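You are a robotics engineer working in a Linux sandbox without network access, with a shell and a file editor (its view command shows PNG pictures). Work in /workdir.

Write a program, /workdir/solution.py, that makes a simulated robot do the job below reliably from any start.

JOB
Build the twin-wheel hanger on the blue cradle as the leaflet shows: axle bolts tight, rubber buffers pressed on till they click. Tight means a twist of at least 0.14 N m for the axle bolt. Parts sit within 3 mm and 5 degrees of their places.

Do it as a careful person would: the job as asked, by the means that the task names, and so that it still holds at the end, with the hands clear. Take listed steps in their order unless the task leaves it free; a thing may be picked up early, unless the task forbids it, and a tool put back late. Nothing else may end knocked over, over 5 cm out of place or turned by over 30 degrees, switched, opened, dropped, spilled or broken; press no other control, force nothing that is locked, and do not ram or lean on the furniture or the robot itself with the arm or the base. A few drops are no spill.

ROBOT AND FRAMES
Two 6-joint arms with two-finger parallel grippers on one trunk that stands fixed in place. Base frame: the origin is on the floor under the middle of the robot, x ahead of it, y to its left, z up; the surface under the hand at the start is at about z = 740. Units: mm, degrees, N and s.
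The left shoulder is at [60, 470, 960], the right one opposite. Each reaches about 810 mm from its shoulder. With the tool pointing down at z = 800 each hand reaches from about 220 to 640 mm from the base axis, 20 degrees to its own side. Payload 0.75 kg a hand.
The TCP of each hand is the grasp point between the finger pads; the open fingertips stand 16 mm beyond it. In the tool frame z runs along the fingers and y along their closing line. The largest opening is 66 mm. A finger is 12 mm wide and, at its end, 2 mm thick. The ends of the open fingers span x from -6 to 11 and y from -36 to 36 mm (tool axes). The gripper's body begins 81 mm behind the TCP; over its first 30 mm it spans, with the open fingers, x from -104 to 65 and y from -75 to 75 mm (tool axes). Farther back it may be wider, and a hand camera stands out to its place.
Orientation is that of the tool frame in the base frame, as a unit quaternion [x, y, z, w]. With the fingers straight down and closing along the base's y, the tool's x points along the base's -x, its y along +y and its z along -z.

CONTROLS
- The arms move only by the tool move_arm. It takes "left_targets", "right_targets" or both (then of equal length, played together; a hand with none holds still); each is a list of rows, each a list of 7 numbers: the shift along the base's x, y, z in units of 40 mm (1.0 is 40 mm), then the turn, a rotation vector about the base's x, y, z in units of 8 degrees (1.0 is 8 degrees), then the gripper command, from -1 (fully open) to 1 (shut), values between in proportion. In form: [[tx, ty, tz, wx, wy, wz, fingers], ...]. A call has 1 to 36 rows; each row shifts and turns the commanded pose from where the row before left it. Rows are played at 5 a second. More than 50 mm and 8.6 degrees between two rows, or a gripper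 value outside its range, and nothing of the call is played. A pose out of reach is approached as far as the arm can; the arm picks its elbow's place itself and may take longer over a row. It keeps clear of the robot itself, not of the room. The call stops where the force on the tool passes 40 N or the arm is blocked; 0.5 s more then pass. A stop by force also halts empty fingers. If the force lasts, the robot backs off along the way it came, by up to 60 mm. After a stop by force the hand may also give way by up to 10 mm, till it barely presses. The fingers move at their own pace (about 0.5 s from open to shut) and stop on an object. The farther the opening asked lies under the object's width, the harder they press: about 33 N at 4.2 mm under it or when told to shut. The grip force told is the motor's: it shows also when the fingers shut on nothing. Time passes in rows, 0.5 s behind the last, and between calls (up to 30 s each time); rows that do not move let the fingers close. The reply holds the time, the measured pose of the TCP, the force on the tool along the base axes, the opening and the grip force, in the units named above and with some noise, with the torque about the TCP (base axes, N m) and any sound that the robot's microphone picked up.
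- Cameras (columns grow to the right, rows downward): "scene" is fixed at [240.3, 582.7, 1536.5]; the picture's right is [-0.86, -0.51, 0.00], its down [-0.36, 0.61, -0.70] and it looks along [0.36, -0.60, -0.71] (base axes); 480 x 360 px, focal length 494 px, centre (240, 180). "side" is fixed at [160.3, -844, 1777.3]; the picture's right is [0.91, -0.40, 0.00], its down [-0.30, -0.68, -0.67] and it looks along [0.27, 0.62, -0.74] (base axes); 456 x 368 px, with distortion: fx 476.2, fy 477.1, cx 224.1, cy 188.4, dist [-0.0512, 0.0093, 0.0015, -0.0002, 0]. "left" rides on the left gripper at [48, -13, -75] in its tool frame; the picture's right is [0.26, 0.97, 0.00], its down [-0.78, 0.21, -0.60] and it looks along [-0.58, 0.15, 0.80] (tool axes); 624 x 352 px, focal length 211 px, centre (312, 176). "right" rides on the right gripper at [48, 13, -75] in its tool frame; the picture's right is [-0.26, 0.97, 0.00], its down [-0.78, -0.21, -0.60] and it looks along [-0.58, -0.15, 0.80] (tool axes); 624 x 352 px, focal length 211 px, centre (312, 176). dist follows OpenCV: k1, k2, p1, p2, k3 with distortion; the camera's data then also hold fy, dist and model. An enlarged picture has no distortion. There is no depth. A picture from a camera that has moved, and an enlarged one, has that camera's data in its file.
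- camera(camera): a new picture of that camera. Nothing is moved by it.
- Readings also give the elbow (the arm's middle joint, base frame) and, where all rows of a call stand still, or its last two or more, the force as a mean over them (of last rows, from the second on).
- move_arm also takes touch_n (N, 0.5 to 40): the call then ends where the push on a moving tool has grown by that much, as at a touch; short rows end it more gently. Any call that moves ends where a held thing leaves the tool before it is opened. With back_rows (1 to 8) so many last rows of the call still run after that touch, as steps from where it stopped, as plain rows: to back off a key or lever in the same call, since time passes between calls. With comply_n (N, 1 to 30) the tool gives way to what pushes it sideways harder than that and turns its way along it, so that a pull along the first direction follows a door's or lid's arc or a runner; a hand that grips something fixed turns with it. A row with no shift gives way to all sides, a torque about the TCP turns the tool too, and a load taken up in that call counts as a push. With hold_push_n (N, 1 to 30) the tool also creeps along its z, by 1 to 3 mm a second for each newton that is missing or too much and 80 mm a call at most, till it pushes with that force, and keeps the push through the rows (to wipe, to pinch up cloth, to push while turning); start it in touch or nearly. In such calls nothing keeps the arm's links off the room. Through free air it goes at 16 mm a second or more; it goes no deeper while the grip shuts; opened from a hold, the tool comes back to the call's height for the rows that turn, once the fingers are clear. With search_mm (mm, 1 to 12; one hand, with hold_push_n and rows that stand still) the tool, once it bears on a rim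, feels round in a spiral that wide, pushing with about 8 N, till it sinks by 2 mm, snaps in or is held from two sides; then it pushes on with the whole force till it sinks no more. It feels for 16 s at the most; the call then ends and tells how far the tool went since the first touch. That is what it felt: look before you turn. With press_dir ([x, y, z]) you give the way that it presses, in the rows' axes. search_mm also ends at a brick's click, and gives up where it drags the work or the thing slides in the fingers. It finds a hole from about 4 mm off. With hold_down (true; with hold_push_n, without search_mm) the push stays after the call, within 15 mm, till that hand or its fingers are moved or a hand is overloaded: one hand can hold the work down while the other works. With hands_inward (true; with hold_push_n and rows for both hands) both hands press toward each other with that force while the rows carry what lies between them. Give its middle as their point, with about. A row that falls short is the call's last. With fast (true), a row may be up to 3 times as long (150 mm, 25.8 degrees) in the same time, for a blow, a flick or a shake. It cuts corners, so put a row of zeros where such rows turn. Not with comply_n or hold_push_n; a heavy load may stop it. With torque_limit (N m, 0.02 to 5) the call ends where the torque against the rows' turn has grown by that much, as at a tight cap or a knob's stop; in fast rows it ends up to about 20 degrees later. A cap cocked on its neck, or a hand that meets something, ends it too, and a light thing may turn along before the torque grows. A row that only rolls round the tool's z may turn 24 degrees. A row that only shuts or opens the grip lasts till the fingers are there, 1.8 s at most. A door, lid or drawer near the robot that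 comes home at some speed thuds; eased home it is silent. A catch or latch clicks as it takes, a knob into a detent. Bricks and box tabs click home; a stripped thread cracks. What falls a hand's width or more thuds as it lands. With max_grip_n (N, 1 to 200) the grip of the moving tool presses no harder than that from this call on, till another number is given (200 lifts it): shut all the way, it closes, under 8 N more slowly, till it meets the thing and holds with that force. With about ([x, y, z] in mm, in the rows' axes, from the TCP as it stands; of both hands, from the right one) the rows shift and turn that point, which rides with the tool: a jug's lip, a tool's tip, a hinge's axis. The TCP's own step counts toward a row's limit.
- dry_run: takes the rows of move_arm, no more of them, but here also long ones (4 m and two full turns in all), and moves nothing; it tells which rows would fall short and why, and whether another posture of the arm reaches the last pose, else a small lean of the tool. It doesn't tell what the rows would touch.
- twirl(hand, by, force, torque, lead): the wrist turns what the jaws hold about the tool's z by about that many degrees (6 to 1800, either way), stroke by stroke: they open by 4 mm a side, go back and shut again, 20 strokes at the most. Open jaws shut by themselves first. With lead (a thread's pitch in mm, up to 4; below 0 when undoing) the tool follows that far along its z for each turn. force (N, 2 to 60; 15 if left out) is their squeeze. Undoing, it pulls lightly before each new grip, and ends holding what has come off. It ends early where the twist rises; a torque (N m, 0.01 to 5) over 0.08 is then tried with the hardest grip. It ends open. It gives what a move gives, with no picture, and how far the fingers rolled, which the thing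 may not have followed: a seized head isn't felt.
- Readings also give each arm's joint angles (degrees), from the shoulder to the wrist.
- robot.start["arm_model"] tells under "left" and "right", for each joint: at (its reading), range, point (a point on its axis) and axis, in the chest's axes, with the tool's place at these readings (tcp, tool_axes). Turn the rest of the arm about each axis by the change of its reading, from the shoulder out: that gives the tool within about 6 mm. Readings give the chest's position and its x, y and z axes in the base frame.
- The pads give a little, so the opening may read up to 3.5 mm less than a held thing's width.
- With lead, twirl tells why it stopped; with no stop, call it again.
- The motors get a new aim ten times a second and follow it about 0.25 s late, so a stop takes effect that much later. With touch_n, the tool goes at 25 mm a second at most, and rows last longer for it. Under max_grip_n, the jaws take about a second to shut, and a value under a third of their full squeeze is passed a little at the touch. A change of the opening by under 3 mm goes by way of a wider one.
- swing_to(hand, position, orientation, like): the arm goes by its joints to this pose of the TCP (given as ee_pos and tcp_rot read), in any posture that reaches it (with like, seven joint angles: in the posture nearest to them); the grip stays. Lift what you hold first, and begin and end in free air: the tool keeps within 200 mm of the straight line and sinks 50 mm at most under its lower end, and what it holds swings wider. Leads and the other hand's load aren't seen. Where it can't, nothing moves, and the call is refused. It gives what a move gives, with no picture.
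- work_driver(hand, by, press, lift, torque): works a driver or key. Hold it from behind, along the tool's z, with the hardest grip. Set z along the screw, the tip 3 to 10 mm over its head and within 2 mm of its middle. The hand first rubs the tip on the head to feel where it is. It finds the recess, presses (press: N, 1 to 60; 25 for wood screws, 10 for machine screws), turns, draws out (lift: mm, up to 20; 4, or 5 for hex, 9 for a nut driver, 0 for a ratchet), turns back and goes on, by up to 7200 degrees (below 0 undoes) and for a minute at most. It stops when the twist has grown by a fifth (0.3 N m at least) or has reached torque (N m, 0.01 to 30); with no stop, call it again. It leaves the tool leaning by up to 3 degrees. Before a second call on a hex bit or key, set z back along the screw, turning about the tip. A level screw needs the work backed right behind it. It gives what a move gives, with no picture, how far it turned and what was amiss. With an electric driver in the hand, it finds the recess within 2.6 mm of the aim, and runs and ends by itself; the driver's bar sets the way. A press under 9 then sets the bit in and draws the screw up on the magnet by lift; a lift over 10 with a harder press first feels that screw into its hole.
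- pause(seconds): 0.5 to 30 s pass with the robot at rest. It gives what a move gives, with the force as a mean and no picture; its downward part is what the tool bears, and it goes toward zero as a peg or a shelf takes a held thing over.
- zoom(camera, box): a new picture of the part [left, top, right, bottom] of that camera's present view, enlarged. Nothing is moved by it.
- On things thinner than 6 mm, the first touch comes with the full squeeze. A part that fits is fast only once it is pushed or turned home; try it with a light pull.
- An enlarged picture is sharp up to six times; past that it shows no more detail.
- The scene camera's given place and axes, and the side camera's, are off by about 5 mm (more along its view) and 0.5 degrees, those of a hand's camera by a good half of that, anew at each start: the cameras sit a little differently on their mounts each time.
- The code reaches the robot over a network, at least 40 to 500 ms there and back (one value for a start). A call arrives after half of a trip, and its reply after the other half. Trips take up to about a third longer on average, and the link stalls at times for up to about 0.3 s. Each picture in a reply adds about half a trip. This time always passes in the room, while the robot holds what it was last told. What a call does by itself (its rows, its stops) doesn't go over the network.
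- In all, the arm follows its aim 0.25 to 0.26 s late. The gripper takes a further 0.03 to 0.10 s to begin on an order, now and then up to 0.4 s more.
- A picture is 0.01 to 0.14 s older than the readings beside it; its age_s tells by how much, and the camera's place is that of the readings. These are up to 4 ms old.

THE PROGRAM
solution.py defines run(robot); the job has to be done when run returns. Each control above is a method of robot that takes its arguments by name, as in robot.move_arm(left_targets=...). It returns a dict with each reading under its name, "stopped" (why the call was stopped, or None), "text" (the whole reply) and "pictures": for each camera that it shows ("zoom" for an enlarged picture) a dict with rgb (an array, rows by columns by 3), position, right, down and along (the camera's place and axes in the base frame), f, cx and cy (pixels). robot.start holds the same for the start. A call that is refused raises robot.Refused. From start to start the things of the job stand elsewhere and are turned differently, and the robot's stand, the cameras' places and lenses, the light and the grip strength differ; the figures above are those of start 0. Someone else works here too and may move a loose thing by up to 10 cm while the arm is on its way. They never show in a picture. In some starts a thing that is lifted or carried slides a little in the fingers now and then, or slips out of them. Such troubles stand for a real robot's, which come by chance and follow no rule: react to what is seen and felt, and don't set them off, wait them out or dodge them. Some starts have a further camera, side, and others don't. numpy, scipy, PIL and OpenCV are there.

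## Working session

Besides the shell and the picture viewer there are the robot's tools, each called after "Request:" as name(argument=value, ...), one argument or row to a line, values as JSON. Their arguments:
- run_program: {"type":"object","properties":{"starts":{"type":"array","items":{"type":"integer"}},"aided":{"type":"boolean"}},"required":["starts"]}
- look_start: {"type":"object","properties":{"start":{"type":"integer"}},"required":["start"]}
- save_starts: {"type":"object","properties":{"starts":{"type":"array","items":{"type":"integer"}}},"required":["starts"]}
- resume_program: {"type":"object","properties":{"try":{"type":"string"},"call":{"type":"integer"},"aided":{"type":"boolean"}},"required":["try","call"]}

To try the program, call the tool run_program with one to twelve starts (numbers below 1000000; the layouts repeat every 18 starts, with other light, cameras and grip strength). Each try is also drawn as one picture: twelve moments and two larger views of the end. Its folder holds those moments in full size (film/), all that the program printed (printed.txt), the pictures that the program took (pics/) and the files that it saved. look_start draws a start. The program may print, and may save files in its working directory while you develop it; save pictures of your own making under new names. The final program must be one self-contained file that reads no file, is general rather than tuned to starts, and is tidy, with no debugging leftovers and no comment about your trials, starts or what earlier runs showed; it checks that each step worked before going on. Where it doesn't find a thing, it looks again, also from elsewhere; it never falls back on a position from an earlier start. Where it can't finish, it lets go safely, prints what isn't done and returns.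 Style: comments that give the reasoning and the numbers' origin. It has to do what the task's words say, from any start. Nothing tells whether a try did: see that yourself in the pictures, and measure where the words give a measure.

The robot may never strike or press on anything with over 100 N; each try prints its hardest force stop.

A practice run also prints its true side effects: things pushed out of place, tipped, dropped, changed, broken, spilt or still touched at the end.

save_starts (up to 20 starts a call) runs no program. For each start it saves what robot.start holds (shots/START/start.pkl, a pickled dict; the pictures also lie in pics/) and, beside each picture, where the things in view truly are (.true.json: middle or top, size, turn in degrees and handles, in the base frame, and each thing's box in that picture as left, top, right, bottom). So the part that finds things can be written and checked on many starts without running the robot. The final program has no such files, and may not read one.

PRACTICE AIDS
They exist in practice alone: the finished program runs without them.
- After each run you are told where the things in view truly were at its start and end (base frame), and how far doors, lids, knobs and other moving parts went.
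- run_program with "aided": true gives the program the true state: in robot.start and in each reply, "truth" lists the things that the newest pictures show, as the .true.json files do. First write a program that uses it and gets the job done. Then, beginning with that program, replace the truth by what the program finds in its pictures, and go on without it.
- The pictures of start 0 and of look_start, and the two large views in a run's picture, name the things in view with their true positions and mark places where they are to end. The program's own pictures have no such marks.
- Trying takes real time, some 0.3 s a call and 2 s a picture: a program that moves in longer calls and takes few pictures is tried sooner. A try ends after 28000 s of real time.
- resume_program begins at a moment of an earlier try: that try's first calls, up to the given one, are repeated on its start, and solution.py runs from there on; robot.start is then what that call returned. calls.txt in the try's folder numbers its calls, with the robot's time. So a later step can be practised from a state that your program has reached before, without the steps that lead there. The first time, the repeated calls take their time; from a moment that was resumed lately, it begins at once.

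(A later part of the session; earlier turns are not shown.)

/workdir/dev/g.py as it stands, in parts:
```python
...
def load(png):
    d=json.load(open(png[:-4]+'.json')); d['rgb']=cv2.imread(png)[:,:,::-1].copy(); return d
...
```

```bash
cd /workdir; cat src/c_vision.py
```

```text
# ----------------------------------------------------------------------------------------------
# Pictures, and fitting the outlines of known shapes to the edges in them
# ----------------------------------------------------------------------------------------------

def tones(rgb):
    """Log brightness and two log colour ratios: their steps don't change with light or colour cast."""
    r, g, b = np.moveaxis(np.log(np.asarray(rgb, np.float32) + 14), -1, 0)
    return np.stack([(r + 2 * g + b) / 4, 1.4 * (r - b), 1.4 * (r + b - 2 * g)], -1)


def contrast_table():
    """For each inner and outer material the direction of the step across their edge; 0 if unknown."""
    t = tones(list(COLOURS.values())) * [0.5, 1, 1]
    table = unit(t[None] - t[:, None])
    steel = MATERIAL['steel']
    for other, name in enumerate(COLOURS):
        if name in ('blue', 'wood', 'brass', 'red'):
            table[steel, other, 0] = table[other, steel, 0] = 0
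        elif name not in ('black', 'hole'):       # bright steel mirrors both light and dark
            table[steel, other] = table[other, steel] = 0
    return unit(table)


CONTRAST = contrast_table()


class Picture:
    def __init__(self, data):
        self.rgb = np.ascontiguousarray(data['rgb'])
        self.f, self.centre = data['f'], np.array([data['cx'], data['cy']])
        self.size = np.array(self.rgb.shape[1::-1])
        u, _, vt = np.linalg.svd(np.array([data['right'], data['down'], data['along']], float).T)
        self.read = pose(data['position'], u @ vt)      # the camera's pose as the motors tell it
        self.tones = tones(cv2.GaussianBlur(self.rgb.astype(np.float32), (0, 0), 0.7))
        self.blocked = np.zeros(self.rgb.shape[:2], np.uint8)

    def project(self, X):
        return X[..., :2] / np.maximum(X[..., 2:], 1e-3) * self.f + self.centre

    def rays(self, uv):
        n = (np.asarray(uv, float) - self.centre) / self.f
        return unit(np.concatenate([n, np.ones_like(n[..., :1])], -1))

    def sample(self, image, uv):
        uv = (uv - 0.5).astype(np.float32)
        return cv2.remap(image, uv[..., 0], uv[..., 1], cv2.INTER_LINEAR, borderMode=cv2.BORDER_REPLICATE)

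    def shows(self, uv, margin=3):
        inside = ((uv > margin) & (uv < self.size - margin)).all(-1)
        col, row = np.moveaxis(np.clip(uv, 0, self.size - 1).astype(int), -1, 0)
        return inside & (self.blocked[row, col] == 0)


class View:
    """Pictures that one camera took at rest. T is the best guess of that camera's true pose."""

    def __init__(self, picture, T):
        self.pictures, self.T, self.read = [picture], T, picture.read

    @property
    def p(self):
        return self.T[:3, 3]

    def camera(self, picture):
        return self.T @ inv(self.read) @ picture.read

    def project(self, X, picture=None):
        picture = picture or self.pictures[0]
        return picture.project(app(inv(self.camera(picture)), X))

    def on_plane(self, uv, z, picture=None):
        picture = picture or self.pictures[0]
        C = self.camera(picture)
        rays = picture.rays(uv) @ C[:3, :3].T
        return C[:3, 3] + rays * ((z - C[2, 3]) / np.minimum(rays[..., 2], -1e-3))[..., None]


class Edges:
    """The visible outline points of one body in one picture."""

    def __init__(self, view, picture, body, scene, spacing=5.0):
        self.view, self.picture, self.body = view, picture, body
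        C = view.camera(picture)
        eye = C[:3, 3]
        X, D, index = body.outline(eye, float(np.clip(spacing * norm(body.p - eye) / picture.f, 0.5, 6)))
        Xc = app(inv(C), X)
        uv = picture.project(Xc)
        keep = (Xc[:, 2] > 15) & picture.shows(uv)
        X, D, Xc, uv, index = X[keep], D[keep], Xc[keep], uv[keep], index[keep]
        run = unit(picture.project(Xc + 0.1 * D @ C[:3, :3]) - uv)
        normal = np.c_[-run[:, 1], run[:, 0]]
        # A ray just inside and one just outside the edge tell if it is hidden, and what lies behind it.
        distance = norm(Xc, axis=1)
        side = normal * (0.15 * picture.f / distance)[:, None]
        depth, material = cast([body] + [b for b in scene if b is not body], eye,
                               picture.rays(np.r_[uv - side, uv + side]) @ C[:3, :3].T)
        (inside, outside), (inner, outer) = depth.reshape(2, -1), material.reshape(2, -1)
        own = np.array([s.material for s in body.shapes])[index]
        creases = np.array([getattr(s, 'creases', False) for s in body.shapes])[index]
        keep = (np.minimum(inside, outside) > distance - 1.5) & (inner == own) & ((outer != own) | creases)
        self.X, self.uv, self.normal, self.index = X[keep], uv[keep], normal[keep], index[keep]
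        self.local = app(inv(body.T), self.X)
        self.contrast = CONTRAST[own[keep], outer[keep]]

    def __len__(self):
        return len(self.X)

    def profile(self, reach):
        """Strength of an edge of the expected kind at each pixel step across the outline."""
        steps = np.arange(-reach - 1, reach + 2.0)
        uv = self.uv[:, None] + steps[:, None] * self.normal[:, None]
        run = np.c_[self.normal[:, 1], -self.normal[:, 0]][:, None]
        values = sum(self.picture.sample(self.picture.tones, uv + k * run) for k in (-1.3, 0, 1.3)) / 3
        slope = (values[:, 2:] - values[:, :-2]) / 2
        strength = np.where(self.contrast.any(1)[:, None], (slope * self.contrast[:, None]).sum(2), abs(slope[..., 0]))
        return np.maximum(strength, 0) * self.picture.shows(uv[:, 1:-1], 1)

    def jacobian(self, freedom):
        """Pixels across the outline for each unit of the freedom's six shifts and turns."""
        sign = sum(1 if thing is self.body else -1 if thing is self.view else 0 for thing in freedom.things)
        if sign == 0:
            return np.zeros((len(self), 6))
        C = self.view.camera(self.picture)
        Xc = app(inv(C), self.X)
        g = np.c_[self.normal, -(self.normal * Xc[:, :2]).sum(1) / Xc[:, 2]] * self.picture.f / Xc[:, 2:] @ C[:3, :3].T
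        F = freedom.frame
        return sign * np.c_[g @ F[:3, :3], np.cross(self.X - F[:3, 3], g) @ F[:3, :3] * RAD]


class Freedom:
    """Bodies or views that may move as one: by about sigma (3 shifts, 3 turns) in a frame's axes."""

    def __init__(self, things, sigma, frame=None):
        self.things = things if isinstance(things, list) else [things]
        self.sigma = np.maximum(np.array(sigma, float), 1e-4)
        self.frame = pose(self.things[0].p) if frame is None else frame.copy()
        self.moved, self.spread = np.zeros(6), self.sigma

    def move(self, step):
        shift = self.frame[:3, :3] @ step[:3]
        motion = pose(shift) @ about(self.frame[:3, 3], rot(self.frame[:3, :3] @ step[3:]))
        for thing in self.things:
            thing.T = motion @ thing.T
        self.frame[:3, 3] += shift
        self.moved = self.moved + step


FAINT, CLEAR = 0.012, 0.05      # edge strengths (log units a pixel): above the grain, and beyond doubt


def peaks(strength):
    """Local maxima of the profiles: their places to a fraction of a pixel, and how clear each is."""
    left, mid, right = strength[:, :-2], strength[:, 1:-1], strength[:, 2:]
    is_peak = (mid > left) & (mid >= right) & (mid > FAINT)
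    place = np.arange(mid.shape[1]) - mid.shape[1] // 2 + 0.5 * (left - right) / np.minimum(left - 2 * mid + right, -1e-9) * is_peak
    return place, is_peak * mid / (mid + CLEAR)


def search(edges, freedoms, reach):
    """Cross-entropy search for the move that lays the most outline on edges, far from the first guess."""
    sigma = np.concatenate([f.sigma for f in freedoms])
    moved = np.concatenate([f.moved for f in freedoms]) / sigma
    J = np.vstack([np.hstack([e.jacobian(f) for f in freedoms]) for e in edges]) * sigma
    strength = np.vstack([e.profile(reach) for e in edges])
    thin = slice(None, None, len(J) // 300 + 1)
    J, strength = J[thin].astype(np.float32), strength[thin]
    strength = np.pad(strength ** 2 / (strength ** 2 + CLEAR ** 2), ((0, 0), (1, 1))).astype(np.float32)
    rng, rows = np.random.default_rng(0), np.arange(len(J))
    draws = rng.normal(size=(3000, len(sigma))) - moved
    draws[0] = 0
    for slack in np.geomspace(max(reach / 8, 1.5), 1.0, 7):
        width = 2 * int(slack / 2) + 1
        wide = cv2.GaussianBlur(cv2.dilate(strength, np.ones((1, width))), (2 * int(2 * slack) + 1, 1), slack * 0.7)
        columns = np.clip(np.rint(draws.astype(np.float32) @ J.T) + reach + 1, 0, 2 * reach + 2).astype(int)
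        score = wide[rows, columns].mean(1) - 0.003 * ((draws + moved) ** 2).sum(1)
        best = draws[np.argsort(-score)[:30]]
        # New draws round the best ones, scattered so that the outline moves by about the slack.
        scatter = np.linalg.cholesky(np.linalg.inv(J.T @ J / len(J) / (0.6 * slack) ** 2 + 6 * np.eye(len(sigma))))
        draws = np.r_[best, best[rng.integers(0, 30, 900)] + rng.normal(size=(900, len(sigma))) @ scatter.T]
    for i, f in enumerate(freedoms):
        f.move((best[0] * sigma)[6 * i:6 * i + 6])


def fit(views, bodies, freedoms, scene=(), coarse=True):
    """Moves the freedoms till the bodies' outlines lie on the pictures' edges.

    Returns, for each body, the share of its visible outline that was found and the number of points."""
    views = views if isinstance(views, list) else [views]
    scene = list(dict.fromkeys([*bodies, *scene]))
    sigma = np.concatenate([f.sigma for f in freedoms])

    def outlines():
        found = [Edges(v, p, b, scene) for v in views for p in v.pictures for b in bodies]
        return [e for e in found if len(e)]

    for scale in (2.5, 0.8) if coarse else ():
        edges = outlines()
        if edges:
            spread = np.concatenate([norm(np.hstack([e.jacobian(f) for f in freedoms]) * sigma, axis=1) for e in edges])
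            search(edges, freedoms, int(np.clip(scale * np.percentile(spread, 80), 5, 90)))
    result = {b: (0.0, 0) for b in bodies}
    for gate in (5.0, 3.0, 2.0):
        edges = outlines()
        if not edges:
            break
        J = np.vstack([np.hstack([e.jacobian(f) for f in freedoms]) for e in edges]) * sigma
        place, clear = peaks(np.vstack([e.profile(8) for e in edges]))
        moved = np.concatenate([f.moved for f in freedoms]) / sigma
        step, rows = np.zeros(len(sigma)), np.arange(len(J))
        for _ in range(6):
            miss = place - (J @ step)[:, None]
            weight = clear * np.maximum(1 - (miss / gate) ** 2, 0) ** 2
            pick = weight.argmax(1)
            # Neighbouring points share their errors, so each counts as if it were 1.5 pixels unsure.
            w = weight[rows, pick] / 1.5 ** 2
            H = J.T @ (J * w[:, None]) + np.eye(len(sigma))
            step = np.linalg.solve(H, J.T @ (w * place[rows, pick]) - moved)
        spread = np.sqrt(np.diag(np.linalg.inv(H))) * sigma
        for i, f in enumerate(freedoms):
            f.move((step * sigma)[6 * i:6 * i + 6])
            f.spread = spread[6 * i:6 * i + 6]
        good = (abs(miss[rows, pick]) < 1.3) & (clear[rows, pick] > 0.25)
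        owner = np.concatenate([np.full(len(e), bodies.index(e.body)) for e in edges])
        result = {b: (float(good[owner == i].sum() / max((owner == i).sum(), 1)), int((owner == i).sum()))
                  for i, b in enumerate(bodies)}
    return result
```

```bash
cd /workdir; cat dev/lib.py dev/kin.py dev/e1.py dev/g.py dev/calib.py dev/geo.py dev/geo2.py
```

```text
import glob as _g
for _f in sorted(_g.glob('/workdir/src/[a-y]_*.py')): exec(compile(open(_f).read(),_f,'exec'))
import json,pickle,glob,sys,time
np.set_printoptions(precision=2,suppress=True,linewidth=200)
def loadpic(png):
    d=json.load(open(png[:-4]+'.json')); d['rgb']=cv2.imread(png)[:,:,::-1].copy(); return d
def overlay(view,pic,bodies,scene=(),s=1):
    im=cv2.resize(pic.rgb,None,fx=s,fy=s,interpolation=cv2.INTER_CUBIC).copy()
    for b in bodies:
        e=Edges(view,pic,b,list(bodies)+list(scene))
        if not len(e): continue
        pl,cl=peaks(e.profile(3)); ok=((abs(pl)<1.3)&(cl>.25)).any(1)
        for (u,v),k in zip(e.uv*s,ok): cv2.circle(im,(int(u),int(v)),0 if s==1 else 1,(0,255,0) if k else (255,0,255),-1)
    return im
def sheet(ims,cols,out='/workdir/dev/m.png',scale=1):
    w=max(i.shape[1] for i in ims);h=max(i.shape[0] for i in ims)
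    M=np.zeros(((len(ims)+cols-1)//cols*h,w*cols,3),np.uint8)
    for k,i in enumerate(ims): M[k//cols*h:k//cols*h+i.shape[0],k%cols*w:k%cols*w+i.shape[1]]=i
    if scale!=1: M=cv2.resize(M,None,fx=scale,fy=scale,interpolation=cv2.INTER_AREA)
    cv2.imwrite(out,M[:,:,::-1])
import time
import pickle
import numpy as np
import cv2
from scipy.spatial.transform import Rotation as Rot

UP = np.array([0.0, 0.0, 1.0])
def unit(v):
    v = np.asarray(v, float)
    return v / np.linalg.norm(v, axis=-1, keepdims=True)
def rot(v):
    return Rot.from_rotvec(np.asarray(v, float), degrees=True).as_matrix()
def rotvec(R):
    return Rot.from_matrix(R).as_rotvec(degrees=True)
def rz(a): return rot([0, 0, a])
def ry(a): return rot([0, a, 0])
def rx(a): return rot([a, 0, 0])
def pose(p=(0, 0, 0), R=None):
    T = np.eye(4); T[:3, 3] = p
    if R is not None: T[:3, :3] = R
    return T
def inv(T): return pose(-T[:3, :3].T @ T[:3, 3], T[:3, :3].T)
def app(T, X): return np.asarray(X, float) @ T[:3, :3].T + T[:3, 3]
def wrap(a): return (a + 180.0) % 360.0 - 180.0
UPPER, OFFSET, FORE, HAND = np.hypot(300, 60), np.degrees(np.arctan2(60, 300)), 300.0, 199.75
SH = {'left': np.array([60, 470, 960.]), 'right': np.array([60, -470, 960.])}
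SG = {'left': np.array([-1, 1, 1, -1, 1, -1.]), 'right': np.ones(6)}
def fk(h, q):
    R1 = rz(q[0]); R2 = R1 @ ry(q[1] + OFFSET); R3 = R1 @ ry(q[1] + q[2])
    R = R3 @ rz(q[3]) @ ry(q[4]) @ rz(q[5])
    return pose(SH[h] + UPPER * R2[:, 2] + FORE * R3[:, 2] + HAND * R[:, 2], R)
def ik(h, T):
    w = T[:3, 3] - HAND * T[:3, 2] - SH[h]
    d = np.linalg.norm(w)
    if d > UPPER + FORE - .01: return None
    q1 = np.degrees(np.arctan2(w[1], w[0]))
    e = np.degrees(np.arctan2(np.hypot(w[0], w[1]), w[2]))
    a = np.degrees(np.arccos((UPPER**2 + d*d - FORE**2) / (2*UPPER*d)))
    b = np.degrees(np.arccos((FORE**2 + d*d - UPPER**2) / (2*FORE*d)))
    M = (rz(q1) @ ry(e + b)).T @ T[:3, :3]
    return np.array([q1, e - a - OFFSET, a + b + OFFSET, np.degrees(np.arctan2(M[1, 2], M[0, 2])),
                     np.degrees(np.arccos(M[2, 2])), np.degrees(np.arctan2(M[2, 1], -M[2, 0]))])
def tool(yaw, lean):
    return rz(yaw) @ ry(180 - lean)
def radial(h, p): return np.degrees(np.arctan2(p[1] - SH[h][1], p[0] - SH[h][0]))
def readpose(r, h): return pose(r[h + '_ee_pos'], Rot.from_quat(r[h + '_tcp_rot']).as_matrix())
def readq(r, h): return np.delete(np.array(r[h + '_joint angles']), 2) * SG[h]
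def rows_between(Ts, g):
    return [[*((b[:3, 3] - a[:3, 3]) / 40), *(rotvec(b[:3, :3] @ a[:3, :3].T) / 8), g] for a, b in zip(Ts, Ts[1:])]
LOG=[]
class Arm:
    def __init__(s,robot,h): s.robot=robot; s.h=h; s.r=robot.start; s.u=ik(h,readpose(s.r,h)); s.g=-1
    def goq(s,q,speed=30,n=None,**k):
        a,b=fk(s.h,s.u),fk(s.h,q)
        n=n or int(max(np.linalg.norm(a[:3,3]-b[:3,3])/speed,np.linalg.norm(rotvec(a[:3,:3].T@b[:3,:3]))/6,abs(q-s.u).max()/6))+1
        s.play([s.u+(q-s.u)*(i+1)/n for i in range(n)],**k)
    def play(s,qs,**k):
        rows=rows_between([fk(s.h,q) for q in [s.u]+list(qs)],s.g)
        for i in range(0,len(rows),36): s.r=s.robot.move_arm(**{s.h+'_targets':rows[i:i+36]},**k)
        s.u=np.array(qs[-1])
        LOG.append(dict(kind='move',h=s.h,u=s.u.copy(),r={k:v for k,v in s.r.items() if k!='pictures'}))
    def go(s,p,lean,dyaw=0,**k):
        q=ik(s.h,pose(p,tool(radial(s.h,p)+dyaw,lean)))
        if q is None or q[1]>68: print('unreach',p,lean,q); return False
        s.goq(q,**k)
        print(s.h,p,lean,dyaw,'u',q.round(1),'u-q',(q-ik(s.h,readpose(s.r,s.h))).round(2),s.r[s.h+'_wrist_force'],s.r['stopped'])
        return True
    def pic(s,X=None,z=3,cam=None):
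        cam=cam or s.h
        if X is None:
            r=s.robot.camera(camera=cam); p=r['pictures'][cam]; s.last=p
        else:
            p=s.last if cam==s.h else s.robot.start['pictures'][cam]
            c=(np.array(X)-p['position'])@np.array([p['right'],p['down'],p['along']]).T
            u,v=c[:2]/c[2]*p['f']+[p['cx'],p['cy']]; H,W=p['rgb'].shape[:2]
            w,h=W/z/2,H/z/2; u=np.clip(u,w,W-w); v=np.clip(v,h,H-h)
            r=s.robot.zoom(camera=cam,box=[float(u-w),float(v-h),float(u+w),float(v+h)]); p=r['pictures']['zoom']
        LOG.append(dict(kind='pic',h=s.h,cam=cam,zoom=X is not None,u=s.u.copy(),p=p,r={k:v for k,v in s.r.items() if k!='pictures'}))
import numpy as np, cv2, json, glob, pickle
def load(png):
    d=json.load(open(png[:-4]+'.json')); d['rgb']=cv2.imread(png)[:,:,::-1].copy(); return d
def Rm(p): return np.array([p['right'],p['down'],p['along']],float).T
def ray(p,uv):
    uv=np.atleast_2d(np.array(uv,float))
    fy=p.get('fy',p['f'])
    if 'dist' in p:
        n=cv2.undistortPoints(uv[:,None],np.array([[p['f'],0,p['cx']],[0,fy,p['cy']],[0,0,1.]]),np.array(p['dist'],float))[:,0]
    else: n=np.c_[(uv[:,0]-p['cx'])/p['f'],(uv[:,1]-p['cy'])/fy]
    return np.c_[n,np.ones(len(n))]@Rm(p).T
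def onz(p,uv,z):
    r=ray(p,uv);o=np.array(p['position'],float);return o+r*((z-o[2])/r[:,2])[:,None]
def proj(p,X):
    c=(np.atleast_2d(X)-np.array(p['position']))@Rm(p)
    x=c[:,0]/c[:,2];y=c[:,1]/c[:,2]
    if 'dist' in p:
        k1,k2,p1,p2,k3=p['dist'];r2=x*x+y*y;k=1+k1*r2+k2*r2**2+k3*r2**3
        x,y=x*k+2*p1*x*y+p2*(r2+2*x*x),y*k+p1*(r2+2*y*y)+2*p2*x*y
    return np.c_[x*p['f']+p['cx'],y*p.get('fy',p['f'])+p['cy']]
def ortho(p,z,x0=200,x1=800,y0=-500,y1=560,res=1.5):
    xs=np.arange(x1,x0,-res);ys=np.arange(y1,y0,-res)
    X,Y=np.meshgrid(xs,ys,indexing='ij')
    uv=proj(p,np.c_[X.ravel(),Y.ravel(),np.full(X.size,z)]).astype(np.float32).reshape(*X.shape,2)
    return cv2.remap(p['rgb'],uv[...,0]-.5,uv[...,1]-.5,cv2.INTER_CUBIC)
def truth(s):
    T={}
    for f in glob.glob(f'/workdir/shots/{s}/pics/*.true.json'):
        for t in json.load(open(f))['things']: T[(t['name'],tuple(t['centre']))]=t
    return list(T.values())
from lib import *
from scipy.spatial import cKDTree
def calibrate(G,mk,B,views,freedoms,keys,iters=(5,3,2,2),psig=1.5,scene=()):
    """G params; mk(G)->list of shape lists for bodies B; freedoms list"""
    G0=dict(G)
    for gate in iters:
        for b,s in zip(B,mk(G)): b.shapes=s
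        E=[Edges(v,p,b,list(B)+list(scene)) for v in views for p in v.pictures for b in getattr(v,'bodies',B)]; E=[e for e in E if len(e)]
        pert=[mk({**G,k:G[k]+.2}) for k in keys]
        base=mk(G)
        def same(a,b): return all(np.array_equal(v,b.__dict__[k]) for k,v in a.__dict__.items())
        Js=[]
        for e in E:
            bi=B.index(e.body); Jp=np.zeros((len(e),len(keys)))
            C=e.view.camera(e.picture); eye=app(inv(e.body.T),C[:3,3]); M=inv(C)@e.body.T
            for si in np.unique(e.index):
                m=e.index==si
                def dense(sh):
                    o=sh.outline(eye,.15); return np.vstack([a for a,_ in o]),np.vstack([a for _,a in o])
                X0,D0=dense(base[bi][si]); i0=cKDTree(X0).query(e.local[m])[1]
                for k in range(len(keys)):
                    if same(base[bi][si],pert[k][bi][si]): continue
                    X,D=dense(pert[k][bi][si]); i=cKDTree(np.c_[X,3*D]).query(np.c_[e.local[m],3*D0[i0]])[1]
                    Jp[m,k]=((e.picture.project(app(M,X[i]))-e.uv[m])*e.normal[m]).sum(1)/.2
            Js.append(np.hstack([Jp*psig]+[e.jacobian(f)*f.sigma for f in freedoms]))
        J=np.vstack(Js); place,clear=peaks(np.vstack([e.profile(8) for e in E]))
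        moved=np.r_[[(G[k]-G0[k])/psig for k in keys],np.concatenate([f.moved/f.sigma for f in freedoms])]
        step=np.zeros(J.shape[1]);rows=np.arange(len(J))
        for _ in range(8):
            miss=place-(J@step)[:,None]; wt=clear*np.maximum(1-(miss/gate)**2,0)**2; pick=wt.argmax(1); w=wt[rows,pick]
            H=J.T@(J*w[:,None])+np.eye(J.shape[1]); step=np.linalg.solve(H,J.T@(w*place[rows,pick])-moved)
        for i,k in enumerate(keys): G[k]+=step[i]*psig
        n=len(keys)
        for i,f in enumerate(freedoms): f.move(step[n+6*i:n+6*i+6]*f.sigma)
        sd=np.sqrt(np.diag(np.linalg.inv(H)))[:n]*psig
        print('rms',np.sqrt((w*miss[rows,pick]**2).sum()/w.sum()).round(3),(abs(miss[rows,pick])<1.3).mean().round(2))
    for b,s in zip(B,mk(G)): b.shapes=s
    print(' '.join(f'{k}={G[k]:.2f}({s:.2f})' for k,s in zip(keys,sd)))
from lib import *
from scipy.optimize import least_squares
G=dict(cx0=-90,cx1=90,cy=124,cz=12,px0=-39,px1=22,py0=20,py1=80,pz=4,pin1=-25,pin2=-67,pinr=5,pinz=7,pint=3,pinh=12,
 fx0=-22,fx1=22,fy=118,ft=4,sx=-130,sy=18,h1=-70,h2=-112,hr=5.6,kx0=-13,kx1=33,kxw=29,ky=50,kw=10,kz0=24,kz1=28,kr=7,tr=4,sty=107,str=3,stz=16,
 bx=100,by=52,bz=20,hx=75,hy=26,bhr=4,bux=25,wax=-25,rbx=-75,flr=11,fl0=44,fl1=47,shr=6,bor=4.3,war=11,wa0=29,wa1=31,wair=4.5,rbr=9,rbz=38)
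def mk(G):
    g=type('g',(),G)
    cr=[box(g.cx0,g.cx1,-g.cy,g.cy,-g.cz,0,'blue'),box(g.px0,g.px1,g.py0,g.py1,0,g.pz,'wood'),box(g.px0,g.px1,-g.py1,-g.py0,0,g.pz,'wood')]
    for x in(g.pin1,g.pin2): cr+=[Cylinder(x,0,g.pinr,0,g.pinz,'steel',(True,False)),Cylinder(x,0,g.pint,g.pinh-.1,g.pinh,'steel',(False,True))]
    fr=[box(g.fx0,g.fx1,-g.fy,g.fy,0,g.ft,'dark'),box(g.sx,g.fx0,-g.sy,g.sy,0,g.ft,'dark')]
    for s in(1,-1):
        y=s*g.ky
        fr+=[box(g.kx0,g.kx1,y-g.kw,y+g.kw,g.kz0,g.kz1,'dark',True),box(g.kxw,g.kx1,y-g.kw,y+g.kw,0,g.kz0,'dark'),box(g.fx1,g.kxw,y-g.kw,y+g.kw,0,g.ft,'dark'),Spot(0,y,g.kr,g.kz1,'steel'),Spot(0,y,g.tr,g.ft,'hole'),Cylinder(0,s*g.sty,g.str,g.ft,g.stz,'steel')]
    fr+=[Spot(g.h1,0,g.hr,g.ft,'steel'),Spot(g.h2,0,g.hr,g.ft,'steel')]
    bo=[box(-g.bx,g.bx,-g.by,g.by,0,g.bz,'wood')]
    for y in(g.hy,-g.hy):
        bo+=[Spot(g.hx,y,g.bhr,g.bz,'hole'),Cylinder(g.bux,y,g.flr,g.fl0,g.fl1,'brass',creases=True),Cylinder(g.bux,y,g.shr,g.bz,g.fl0,'brass'),Spot(g.bux,y,g.bor,g.fl1,'hole'),
             Cylinder(g.wax,y,g.war,g.wa0,g.wa1,'zinc'),Spot(g.wax,y,g.wair,g.wa1,'wood'),Cylinder(g.rbx,y,g.rbr,g.bz,g.rbz,'red')]
    return cr,fr,bo
cr,fr,bo=mk(G)
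B=[Body('cradle',cr,T=pose([536,-3,752])),Body('frame',fr,T=pose([592,225,767],rz(14)@ry(6))@pose([48.5,0,-14])),Body('board',bo,T=pose([575,-195,756],rz(6))@pose([0,0,-16]))]

log=pickle.load(open('/workdir/runs/004_start0/log.pkl','rb'))
views=[]
def mask(p,wide):
    m=(cv2.GaussianBlur(wide.rgb,(0,0),1).max(2)<42).astype(np.uint8); m=cv2.morphologyEx(m,cv2.MORPH_OPEN,np.ones((3,3)))
    return m
for l in log:
    if l['kind']=='pic' and l['cam']==l['h']:
        p=Picture(l['p'])
        if l['zoom']: views[-1].pictures.append(p)
        else: views.append(View(p,p.read.copy())); views[-1].h=l['h']; views[-1].r=l['r']
views=[views[i] for i in (0,1,2,3,4,5,6,7,8,9)]
FM={}
for h in('left','right'):
    a=np.max([cv2.GaussianBlur(v.pictures[0].rgb,(0,0),1).max(2) for v in views if v.h==h],0)
    FM[h]=cv2.dilate((a<75).astype(np.uint8),np.ones((5,5)))
for v in views:
    w=v.pictures[0]
    for p in v.pictures:
        uv=np.stack(np.meshgrid(np.arange(624)+.5,np.arange(352)+.5),-1)
        p.blocked=w.sample(FM[v.h],(uv-p.centre)/p.f*w.f+w.centre)
sv=[]
for n in('008','009','010','012','013'):
    p=Picture(loadpic(f'/workdir/runs/002_start0/pics/{n}_zoom.png'))
    if n in('008','012'): sv.append(View(p,p.read.copy()))
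    elif n!='013': sv[-1].pictures.append(p)
if __name__=='__main__':
    print(fit(sv[0],B,[Freedom(sv[0],[4,4,4,.4,.4,.4]),Freedom(B[0],[5,5,0,0,0,1]),Freedom(B[1],[3,3,1,2,2,1]),Freedom(B[2],[1,1,0,0,0,1])]).values())
    ims=[overlay(sv[0],p,B) for p in sv[0].pictures]
    for v in views:
        t=time.time();f=Freedom(v,[6,6,6,3,3,3]); r=fit(v,B,[f]); print(v.h,f.moved,f.spread,[(round(a,2),n) for a,n in r.values()],round(time.time()-t,2))
    ims+=[overlay(views[i],views[i].pictures[1],B) for i in(0,1,2,4,8,9)]
    sheet(ims,3)
from geo import *
from calib import calibrate
fit(sv[0],B,[Freedom(sv[0],[4,4,4,.4,.4,.4]),Freedom(B[0],[5,5,0,0,0,1]),Freedom(B[1],[3,3,1,2,2,1]),Freedom(B[2],[1,1,0,0,0,1])])
fit(sv[1],B,[Freedom(sv[1],[4,4,4,.4,.4,.4])])
for v in views: fit(v,B,[Freedom(v,[6,6,6,3,3,3])])
F=[Freedom(v,[6,6,6,3,3,3]) for v in views+sv]+[Freedom(B[0],[5,5,0,0,0,1]),Freedom(B[1],[3,3,3,2,2,1]),Freedom(B[2],[.3,.3,0,0,0,.3])]
keys=[k for k in G if k not in('cx0','fy','bx','fx0')]
calibrate(G,mk,B,views+sv,F,keys,(5,4,3,2,2,1.5))
for b in B: print(b.p,rotvec(b.T[:3,:3]))
for v in views+sv: print(v.p-v.read[:3,3],rotvec(v.T[:3,:3]@v.read[:3,:3].T))
```

```bash
cd /workdir; cat dev/x.py | head -50; ls runs/007_start0 runs/007_start0/pics | head -30; cat runs/007_start0/*.py 2>/dev/null | head -80; cat dev/an3.py dev/an4.py | head -40; ls start0 start0/pics; python3 -c "
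import json
d=json.load(open('shots/0/pics/000_scene.true.json'))
for t in d['things']: print(t)
" | cut -c1-260
```

```text
def run(robot):
  try:
    h='left'; A=Arm(robot,h)
    p=[540,40,850]; T=pose(p,tool(radial(h,p),25))
    A.r=robot.swing_to(hand=h,position=p,orientation=Rot.from_matrix(T[:3,:3]).as_quat().tolist()); A.u=ik(h,T)
    A.play([A.u]*2); q0=A.u.copy()
    d=np.array([.1,.15,-.15,.2,.15,.2])
    for k in list(range(1,21))+list(range(19,-1,-1)):
        A.play([q0+d*k]); LOG[-1]['kind']='stair'
    for k in (15,0,15,0,15,0,15,0):
        A.play([(A.u+q0+d*k)/2,q0+d*k]); LOG[-1]['kind']='rep'
    for k in (15,0,15,0,15,0):
        A.goq(q0+d*k,n=12); LOG[-1]['kind']='slow'
  finally:
    pickle.dump(LOG,open('log.pkl','wb'))
runs/007_start0:
calls.txt
film
film.png
log.pkl
pics
printed.txt
solution.py

runs/007_start0/pics:
000_left.json
000_left.png
000_right.json
000_right.png
000_scene.json
000_scene.png
000_side.json
000_side.png
006_left.json
006_left.png
015_left.json
015_left.png
023_left.json
023_left.png
032_left.json
032_left.png
040_left.json
040_left.png
049_left.json
049_left.png
import time
import pickle
import numpy as np
import cv2
from scipy.spatial.transform import Rotation as Rot

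UP = np.array([0.0, 0.0, 1.0])
def unit(v):
    v = np.asarray(v, float)
    return v / np.linalg.norm(v, axis=-1, keepdims=True)
def rot(v):
    return Rot.from_rotvec(np.asarray(v, float), degrees=True).as_matrix()
def rotvec(R):
    return Rot.from_matrix(R).as_rotvec(degrees=True)
def rz(a): return rot([0, 0, a])
def ry(a): return rot([0, a, 0])
def rx(a): return rot([a, 0, 0])
def pose(p=(0, 0, 0), R=None):
    T = np.eye(4); T[:3, 3] = p
    if R is not None: T[:3, :3] = R
    return T
def inv(T): return pose(-T[:3, :3].T @ T[:3, 3], T[:3, :3].T)
def app(T, X): return np.asarray(X, float) @ T[:3, :3].T + T[:3, 3]
def wrap(a): return (a + 180.0) % 360.0 - 180.0
UPPER, OFFSET, FORE, HAND = np.hypot(300, 60), np.degrees(np.arctan2(60, 300)), 300.0, 199.75
SH = {'left': np.array([60, 470, 960.]), 'right': np.array([60, -470, 960.])}
SG = {'left': np.array([-1, 1, 1, -1, 1, -1.]), 'right': np.ones(6)}
def fk(h, q):
    R1 = rz(q[0]); R2 = R1 @ ry(q[1] + OFFSET); R3 = R1 @ ry(q[1] + q[2])
    R = R3 @ rz(q[3]) @ ry(q[4]) @ rz(q[5])
    return pose(SH[h] + UPPER * R2[:, 2] + FORE * R3[:, 2] + HAND * R[:, 2], R)
def ik(h, T):
    w = T[:3, 3] - HAND * T[:3, 2] - SH[h]
    d = np.linalg.norm(w)
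    if d > UPPER + FORE - .01: return None
    q1 = np.degrees(np.arctan2(w[1], w[0]))
    e = np.degrees(np.arctan2(np.hypot(w[0], w[1]), w[2]))
    a = np.degrees(np.arccos((UPPER**2 + d*d - FORE**2) / (2*UPPER*d)))
    b = np.degrees(np.arccos((FORE**2 + d*d - UPPER**2) / (2*FORE*d)))
    M = (rz(q1) @ ry(e + b)).T @ T[:3, :3]
    return np.array([q1, e - a - OFFSET, a + b + OFFSET, np.degrees(np.arctan2(M[1, 2], M[0, 2])),
                     np.degrees(np.arccos(M[2, 2])), np.degrees(np.arctan2(M[2, 1], -M[2, 0]))])
def tool(yaw, lean):
    return rz(yaw) @ ry(180 - lean)
def radial(h, p): return np.degrees(np.arctan2(p[1] - SH[h][1], p[0] - SH[h][0]))
def readpose(r, h): return pose(r[h + '_ee_pos'], Rot.from_quat(r[h + '_tcp_rot']).as_matrix())
def readq(r, h): return np.delete(np.array(r[h + '_joint angles']), 2) * SG[h]
def rows_between(Ts, g):
    return [[*((b[:3, 3] - a[:3, 3]) / 40), *(rotvec(b[:3, :3] @ a[:3, :3].T) / 8), g] for a, b in zip(Ts, Ts[1:])]
LOG=[]
class Arm:
    def __init__(s,robot,h): s.robot=robot; s.h=h; s.r=robot.start; s.u=ik(h,readpose(s.r,h)); s.g=-1
    def goq(s,q,speed=30,n=None,**k):
        a,b=fk(s.h,s.u),fk(s.h,q)
        n=n or int(max(np.linalg.norm(a[:3,3]-b[:3,3])/speed,np.linalg.norm(rotvec(a[:3,:3].T@b[:3,:3]))/6,abs(q-s.u).max()/6))+1
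        s.play([s.u+(q-s.u)*(i+1)/n for i in range(n)],**k)
    def play(s,qs,**k):
        rows=rows_between([fk(s.h,q) for q in [s.u]+list(qs)],s.g)
        for i in range(0,len(rows),36): s.r=s.robot.move_arm(**{s.h+'_targets':rows[i:i+36]},**k)
        s.u=np.array(qs[-1])
        LOG.append(dict(kind='move',h=s.h,u=s.u.copy(),r={k:v for k,v in s.r.items() if k!='pictures'}))
    def go(s,p,lean,dyaw=0,**k):
        q=ik(s.h,pose(p,tool(radial(s.h,p)+dyaw,lean)))
        if q is None or q[1]>68: print('unreach',p,lean,q); return False
        s.goq(q,**k)
        print(s.h,p,lean,dyaw,'u',q.round(1),'u-q',(q-ik(s.h,readpose(s.r,s.h))).round(2),s.r[s.h+'_wrist_force'],s.r['stopped'])
        return True
    def pic(s,X=None,z=3,cam=None):
        cam=cam or s.h
        if X is None:
            r=s.robot.camera(camera=cam); p=r['pictures'][cam]; s.last=p
        else:
            p=s.last if cam==s.h else s.robot.start['pictures'][cam]
            c=(np.array(X)-p['position'])@np.array([p['right'],p['down'],p['along']]).T
            u,v=c[:2]/c[2]*p['f']+[p['cx'],p['cy']]; H,W=p['rgb'].shape[:2]
            w,h=W/z/2,H/z/2; u=np.clip(u,w,W-w); v=np.clip(v,h,H-h)
            r=s.robot.zoom(camera=cam,box=[float(u-w),float(v-h),float(u+w),float(v+h)]); p=r['pictures']['zoom']
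        LOG.append(dict(kind='pic',h=s.h,cam=cam,zoom=X is not None,u=s.u.copy(),p=p,r={k:v for k,v in s.r.items() if k!='pictures'}))
def run(robot):
  try:
import kin,pickle,glob,json,numpy as np
from kin import *
np.set_printoptions(precision=2,suppress=True,linewidth=200)
for d in ('007_start0','007_start18','007_start36'):
    log=pickle.load(open(f'../runs/{d}/log.pkl','rb'))
    if d=='007_start0':
      for i,l in enumerate(log):
        if l['kind']=='press' and l['h']=='left':
            r=l['r'];h=l['h']; print(fk(h,l['u'])[:3,3].round(0),r[h+'_ee_pos'],(l['u']-readq(r,h)).round(1),r.get(h+'_mean force'),r[h+'_moment'],log[i-1]['r']['stopped'])
    for h in SH:
        M=[l for l in log if l['h']==h and l['kind']=='move'][:2+18*6-2]
        U=np.array([l['u'] for l in M]);Q=np.array([readq(l['r'],h) for l in M])
        s=np.sign(np.diff(Q,axis=0))*(abs(np.diff(Q,axis=0))>.25); U,Q=U[1:],Q[1:]
        lever=np.array([[np.sin((q[1]+11)*np.pi/180),np.sin((q[1]+q[2])*np.pi/180),(fk(h,q)[:3,2]@rz(q[0])[:,0])] for q in Q])
        out=[]
        for j in range(6):
            m=s[:,j]!=0
            A=np.c_[s[m,j],np.ones(m.sum())]
            if j in(1,2,4): A=np.c_[A,lever[m][:,{1:[0,2],2:[2],4:[2]}[j]]]
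            c,*_=np.linalg.lstsq(A,(U-Q)[m,j],rcond=None); out.append(f'J{j+1} {c} sd{np.std(A@c-(U-Q)[m,j]):.2f}')
        print(d,h,' '.join(out))
import kin,pickle,glob,json,numpy as np
from kin import *
np.set_printoptions(precision=2,suppress=True,linewidth=200)
log=pickle.load(open(f'../runs/007_start0/log.pkl','rb'));h='left'
M=[l for l in log if l['h']==h and l['kind']=='move'][:36]
for a,l in zip(M,M[1:]):
    q=readq(l['r'],h); T=fk(h,l['u']); R=readpose(l['r'],h)
    J=np.array([np.r_[(fk(h,q+.01*e)[:3,3]-fk(h,q)[:3,3])/1000,np.radians(rotvec(fk(h,q+.01*e)[:3,:3]@fk(h,q)[:3,:3].T))]/np.radians(.01) for e in np.eye(6)]).T
    F=np.r_[l['r'].get(h+'_mean force') or l['r'][h+'_wrist_force'],l['r'][h+'_moment']]
    print(np.clip(q-readq(a['r'],h),-9,9).round(1),(l['u']-q).round(2),(-J.T@F).round(2)[[0,1,2,4]], (rz(-q[0])@(T[:3,3]-R[:3,3])).round(1))
start0:
pics

start0/pics:
000_left.json
000_left.png
000_right.json
000_right.png
000_scene.json
000_scene.png
000_side.json
000_side.png
{'name': 'hanger frame', 'centre': [592.0, 225.0, 767.0], 'size': [236.0, 163.0, 28.0], 'yaw': -76.0, 'tilt': 6, 'foot_top_z': [739.0, 794.0], 'box': [112, 234, 222, 351]}
{'name': 'nylon wheel', 'centre': [421.0, 29.0, 749.0], 'size': [56.0, 56.0, 18.0], 'yaw': 155.0, 'tilt': 0, 'foot_top_z': [740.0, 758.0], 'box': [293, 243, 323, 272]}
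{'name': 'brass bush', 'centre': [598.0, -167.0, 773.0], 'size': [22.0, 22.0, 27.0], 'yaw': -84.0, 'tilt': 0, 'foot_top_z': [760.0, 787.0], 'box': [270, 149, 280, 163]}
{'name': 'axle washer', 'centre': [548.0, -172.0, 770.0], 'size': [22.0, 22.0, 2.0], 'yaw': -84.0, 'tilt': 0, 'foot_top_z': [769.0, 771.0], 'box': [291, 161, 301, 168]}
{'name': 'nylon wheel', 'centre': [410.0, -346.0, 749.0], 'size': [56.0, 56.0, 18.0], 'yaw': 171.0, 'tilt': 0, 'foot_top_z': [740.0, 758.0], 'box': [368, 137, 393, 158]}
{'name': 'brass bush', 'centre': [603.0, -219.0, 773.0], 'size': [22.0, 22.0, 27.0], 'yaw': -84.0, 'tilt': 0, 'foot_top_z': [760.0, 787.0], 'box': [279, 136, 289, 149]}
{'name': 'axle washer', 'centre': [553.0, -224.0, 770.0], 'size': [22.0, 22.0, 2.0], 'yaw': -84.0, 'tilt': 0, 'foot_top_z': [769.0, 771.0], 'box': [299, 147, 309, 154]}
{'name': 'axle bolt', 'centre': [581.0, -300.0, 747.0], 'size': [22.0, 19.0, 42.0], 'yaw': -135.0, 'tilt': 80, 'foot_top_z': [734.0, 761.0], 'box': [302, 130, 314, 143]}
{'name': 'rubber buffer', 'centre': [498.0, -177.0, 769.0], 'size': [18.0, 18.0, 19.0], 'yaw': -84.0, 'tilt': 0, 'foot_top_z': [760.0, 779.0], 'box': [313, 166, 322, 177]}
{'name': 'axle bolt', 'centre': [407.0, -231.0, 747.0], 'size': [22.0, 19.0, 42.0], 'yaw': -14.0, 'tilt': 80, 'foot_top_z': [734.0, 761.0], 'box': [357, 169, 373, 185]}
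{'name': 'rubber buffer', 'centre': [503.0, -229.0, 769.0], 'size': [18.0, 18.0, 19.0], 'yaw': -84.0, 'tilt': 0, 'foot_top_z': [760.0, 779.0], 'box': [320, 151, 329, 162]}
{'name': 'coil spring', 'centre': [395.0, -430.0, 751.0], 'size': [46.0, 22.0, 22.0], 'yaw': -95.0, 'tilt': 0, 'foot_top_z': [740.0, 762.0], 'box': [390, 124, 397, 138]}
{'name': 'nylon guide', 'centre': [485.0, -395.0, 753.0], 'size': [12.0, 26.0, 26.0], 'yaw': -84.0, 'tilt': 0, 'foot_top_z': [740.0, 766.0], 'box': [352, 118, 365, 131]}
{'name': 'nylon guide', 'centre': [475.0, -455.0, 753.0], 'size': [12.0, 26.0, 26.0], 'yaw': -98.0, 'tilt': 0, 'foot_top_z': [740.0, 766.0], 'box': [364, 110, 377, 120]}
{'name': 'axle board', 'centre': [575.0, -195.0, 756.0], 'size': [104.0, 200.0, 32.0], 'yaw': -84.0, 'tilt': 0, 'foot_top_z': [740.0, 772.0], 'box': [240, 132, 338, 192]}
{'name': 'latch plate', 'centre': [595.0, -435.0, 749.0], 'size': [110.0, 70.0, 19.0], 'yaw': -87.0, 'tilt': 0, 'foot_top_z': [740.0, 759.0], 'box': [303, 89, 341, 122]}
```

View /workdir/start0/pics/000_scene.png

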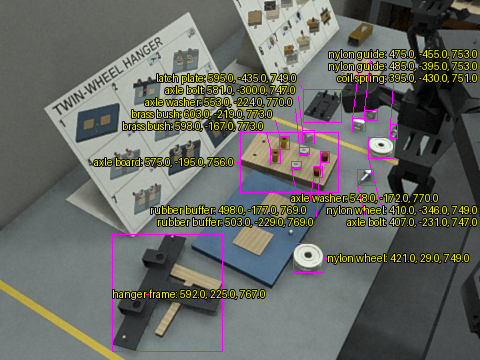

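```bash
cd /workdir; ls runs/002_start0/pics/*.png runs/003_start0/pics/*.png runs/004_start0/pics/*.png | tr '\n' ' '; cat dev/mont.py; sed -n 79,130p runs/007_start0/solution.py; tail -30 runs/002_start0/solution.py
```

```text
runs/002_start0/pics/000_left.png runs/002_start0/pics/000_right.png runs/002_start0/pics/000_scene.png runs/002_start0/pics/000_side.png runs/002_start0/pics/001_zoom.png runs/002_start0/pics/002_zoom.png runs/002_start0/pics/003_zoom.png runs/002_start0/pics/004_zoom.png runs/002_start0/pics/005_zoom.png runs/002_start0/pics/006_zoom.png runs/002_start0/pics/007_zoom.png runs/002_start0/pics/008_zoom.png runs/002_start0/pics/009_zoom.png runs/002_start0/pics/010_zoom.png runs/002_start0/pics/011_zoom.png runs/002_start0/pics/012_zoom.png runs/002_start0/pics/013_zoom.png runs/002_start0/pics/014_zoom.png runs/002_start0/pics/016_zoom.png runs/002_start0/pics/017_zoom.png runs/002_start0/pics/018_zoom.png runs/003_start0/pics/000_left.png runs/003_start0/pics/000_right.png runs/003_start0/pics/000_scene.png runs/003_start0/pics/000_side.png runs/003_start0/pics/032_right.png runs/004_start0/pics/000_left.png runs/004_start0/pics/000_right.png runs/004_start0/pics/000_scene.png runs/004_start0/pics/000_side.png runs/004_start0/pics/002_left.png runs/004_start0/pics/003_zoom.png runs/004_start0/pics/006_left.png runs/004_start0/pics/007_zoom.png runs/004_start0/pics/009_left.png runs/004_start0/pics/010_zoom.png runs/004_start0/pics/013_left.png runs/004_start0/pics/014_zoom.png runs/004_start0/pics/016_left.png runs/004_start0/pics/017_zoom.png runs/004_start0/pics/020_left.png runs/004_start0/pics/021_zoom.png runs/004_start0/pics/022_zoom.png runs/004_start0/pics/023_zoom.png runs/004_start0/pics/025_zoom.png runs/004_start0/pics/028_right.png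 runs/004_start0/pics/029_zoom.png runs/004_start0/pics/031_right.png runs/004_start0/pics/032_zoom.png runs/004_start0/pics/035_right.png runs/004_start0/pics/036_zoom.png runs/004_start0/pics/038_right.png runs/004_start0/pics/039_zoom.png runs/004_start0/pics/040_zoom.png runs/004_start0/pics/041_zoom.png runs/004_start0/pics/044_right.png runs/004_start0/pics/045_zoom.png runs/004_start0/pics/047_right.png runs/004_start0/pics/048_zoom.png runs/004_start0/pics/051_right.png runs/004_start0/pics/052_zoom.png runs/004_start0/pics/054_right.png runs/004_start0/pics/055_zoom.png import sys, numpy as np
from PIL import Image, ImageDraw
def mont(files,out,cols=3,scale=1.0):
    ims=[Image.open(f).convert('RGB') for f in files]
    ims=[i.resize((int(i.width*scale),int(i.height*scale)),Image.LANCZOS) if scale!=1 else i for i in ims]
    w=max(i.width for i in ims);h=max(i.height for i in ims)
    rows=(len(ims)+cols-1)//cols
    M=Image.new('RGB',(w*cols,h*rows))
    for k,i in enumerate(ims):
        M.paste(i,(k%cols*w,k//cols*h))
        ImageDraw.Draw(M).text((k%cols*w+2,k//cols*h+2),'/'.join(files[k].split('/')[-3:]).replace('/pics','').replace('.png',''),fill=(255,255,0))
    M.save(out)
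if __name__=='__main__':
    mont(sys.argv[4:],sys.argv[1],int(sys.argv[2]),float(sys.argv[3]))
def run(robot):
  try:
    rng=np.random.default_rng(1)
    C=np.array([536,-3,752.])
    for h in ('left','right'):
        A=Arm(robot,h); sg=1 if h=='left' else -1
        p=[380,sg*300,950]; T=pose(p,tool(radial(h,p),0))
        A.r=robot.swing_to(hand=h,position=p,orientation=Rot.from_matrix(T[:3,:3]).as_quat().tolist()); A.u=ik(h,T)
        print(h,(A.u-ik(h,readpose(A.r,h))).round(2),A.r['time'],A.r['text'][-200:])
        A.play([A.u]*2)
        n=0
        while n<18:
            p=np.array([rng.uniform(400,590),sg*rng.uniform(-30,200),rng.uniform(835,880)])
            lean=rng.uniform(-10,50); dy=rng.uniform(-70,70)
            q=ik(h,pose(p,tool(radial(h,p)+dy,lean)))
            if q is None or q[1]>64 or q[4]<15 or abs(q[3])>100 or np.linalg.norm(p[:2]-C[:2])>190: continue
            if p[2]<850 and lean>35: continue
            n+=1
            mid=(A.u+q)/2; 
            A.goq(q); A.play([q]*1); A.pic()
            for k in range(4):
                d=rng.choice([-1,1],6)*np.array([.7,2.3,2,1.2,1.4,1.4])*rng.uniform(.8,1.3,6)
                if k%2: d=np.sign(A.u-q)*rng.uniform(.1,.4,6)+A.u-q
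                if fk(h,q+d)[2,3]<815: d[1]=-abs(d[1]); d[2]=-abs(d[2])
                A.play([(A.u+q+d)/2,q+d,q+d])
        p=[430,sg*100,900] if h=='left' else [500,-60,860]
        A.go([470,sg*20,850],20)
        for g in (-1,-.4,.3,1):
            A.g=g; A.play([A.u]*4); A.pic(); A.pic(readpose(A.r,h)[:3,3]+8*readpose(A.r,h)[:3,2],3)
        for z in (800,780,770,760,750,740,730,720,730,740,750,760,780,800,830):
            p=[470,sg*70,z]; A.goq(ik(h,pose(p,tool(radial(h,p),15)))); A.play([A.u]*2); LOG[-1]['kind']='press'
            if z in(770,750,720): A.pic()
        A.g=-1; A.go([380,sg*300,950],0)
  finally:
    pickle.dump(LOG,open('log.pkl','wb'))
import numpy as np
def run(robot):
    print({k:(v if k not in('pictures',) else list(v)) for k,v in robot.start.items()})
    for box in ([40,10,240,240],[50,60,150,135],[110,30,210,105],[70,110,170,185],[140,80,240,155],[90,160,190,235],[150,120,250,195],[100,225,240,355],[180,170,330,290],[235,120,345,200]):
        r=robot.zoom(camera='scene',box=box)
        print(r['text'], r['pictures']['zoom']['rgb'].shape)
    for box in ([265,55,420,235],[215,195,320,280],[170,100,270,175]):
        r=robot.zoom(camera='side',box=box)
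    for box in ([150,220,300,352],[220,110,390,250]):
        r=robot.zoom(camera='left',box=box)
    for box in ([340,60,440,215],[360,200,560,352]):
        r=robot.zoom(camera='right',box=box)
```

```bash
cd /workdir; P=runs/002_start0/pics; python3 dev/mont.py dev/m.png 3 1 $P/003_zoom.png $P/004_zoom.png $P/005_zoom.png $P/006_zoom.png $P/007_zoom.png $P/008_zoom.png; P=runs/004_start0/pics; python3 dev/mont.py dev/m2.png 3 0.8 $P/003_zoom.png $P/010_zoom.png $P/020_left.png $P/022_zoom.png $P/025_zoom.png $P/032_zoom.png $P/039_zoom.png $P/045_zoom.png $P/048_zoom.png $P/052_zoom.png $P/055_zoom.png $P/054_right.png
```

```text
(no output)
```

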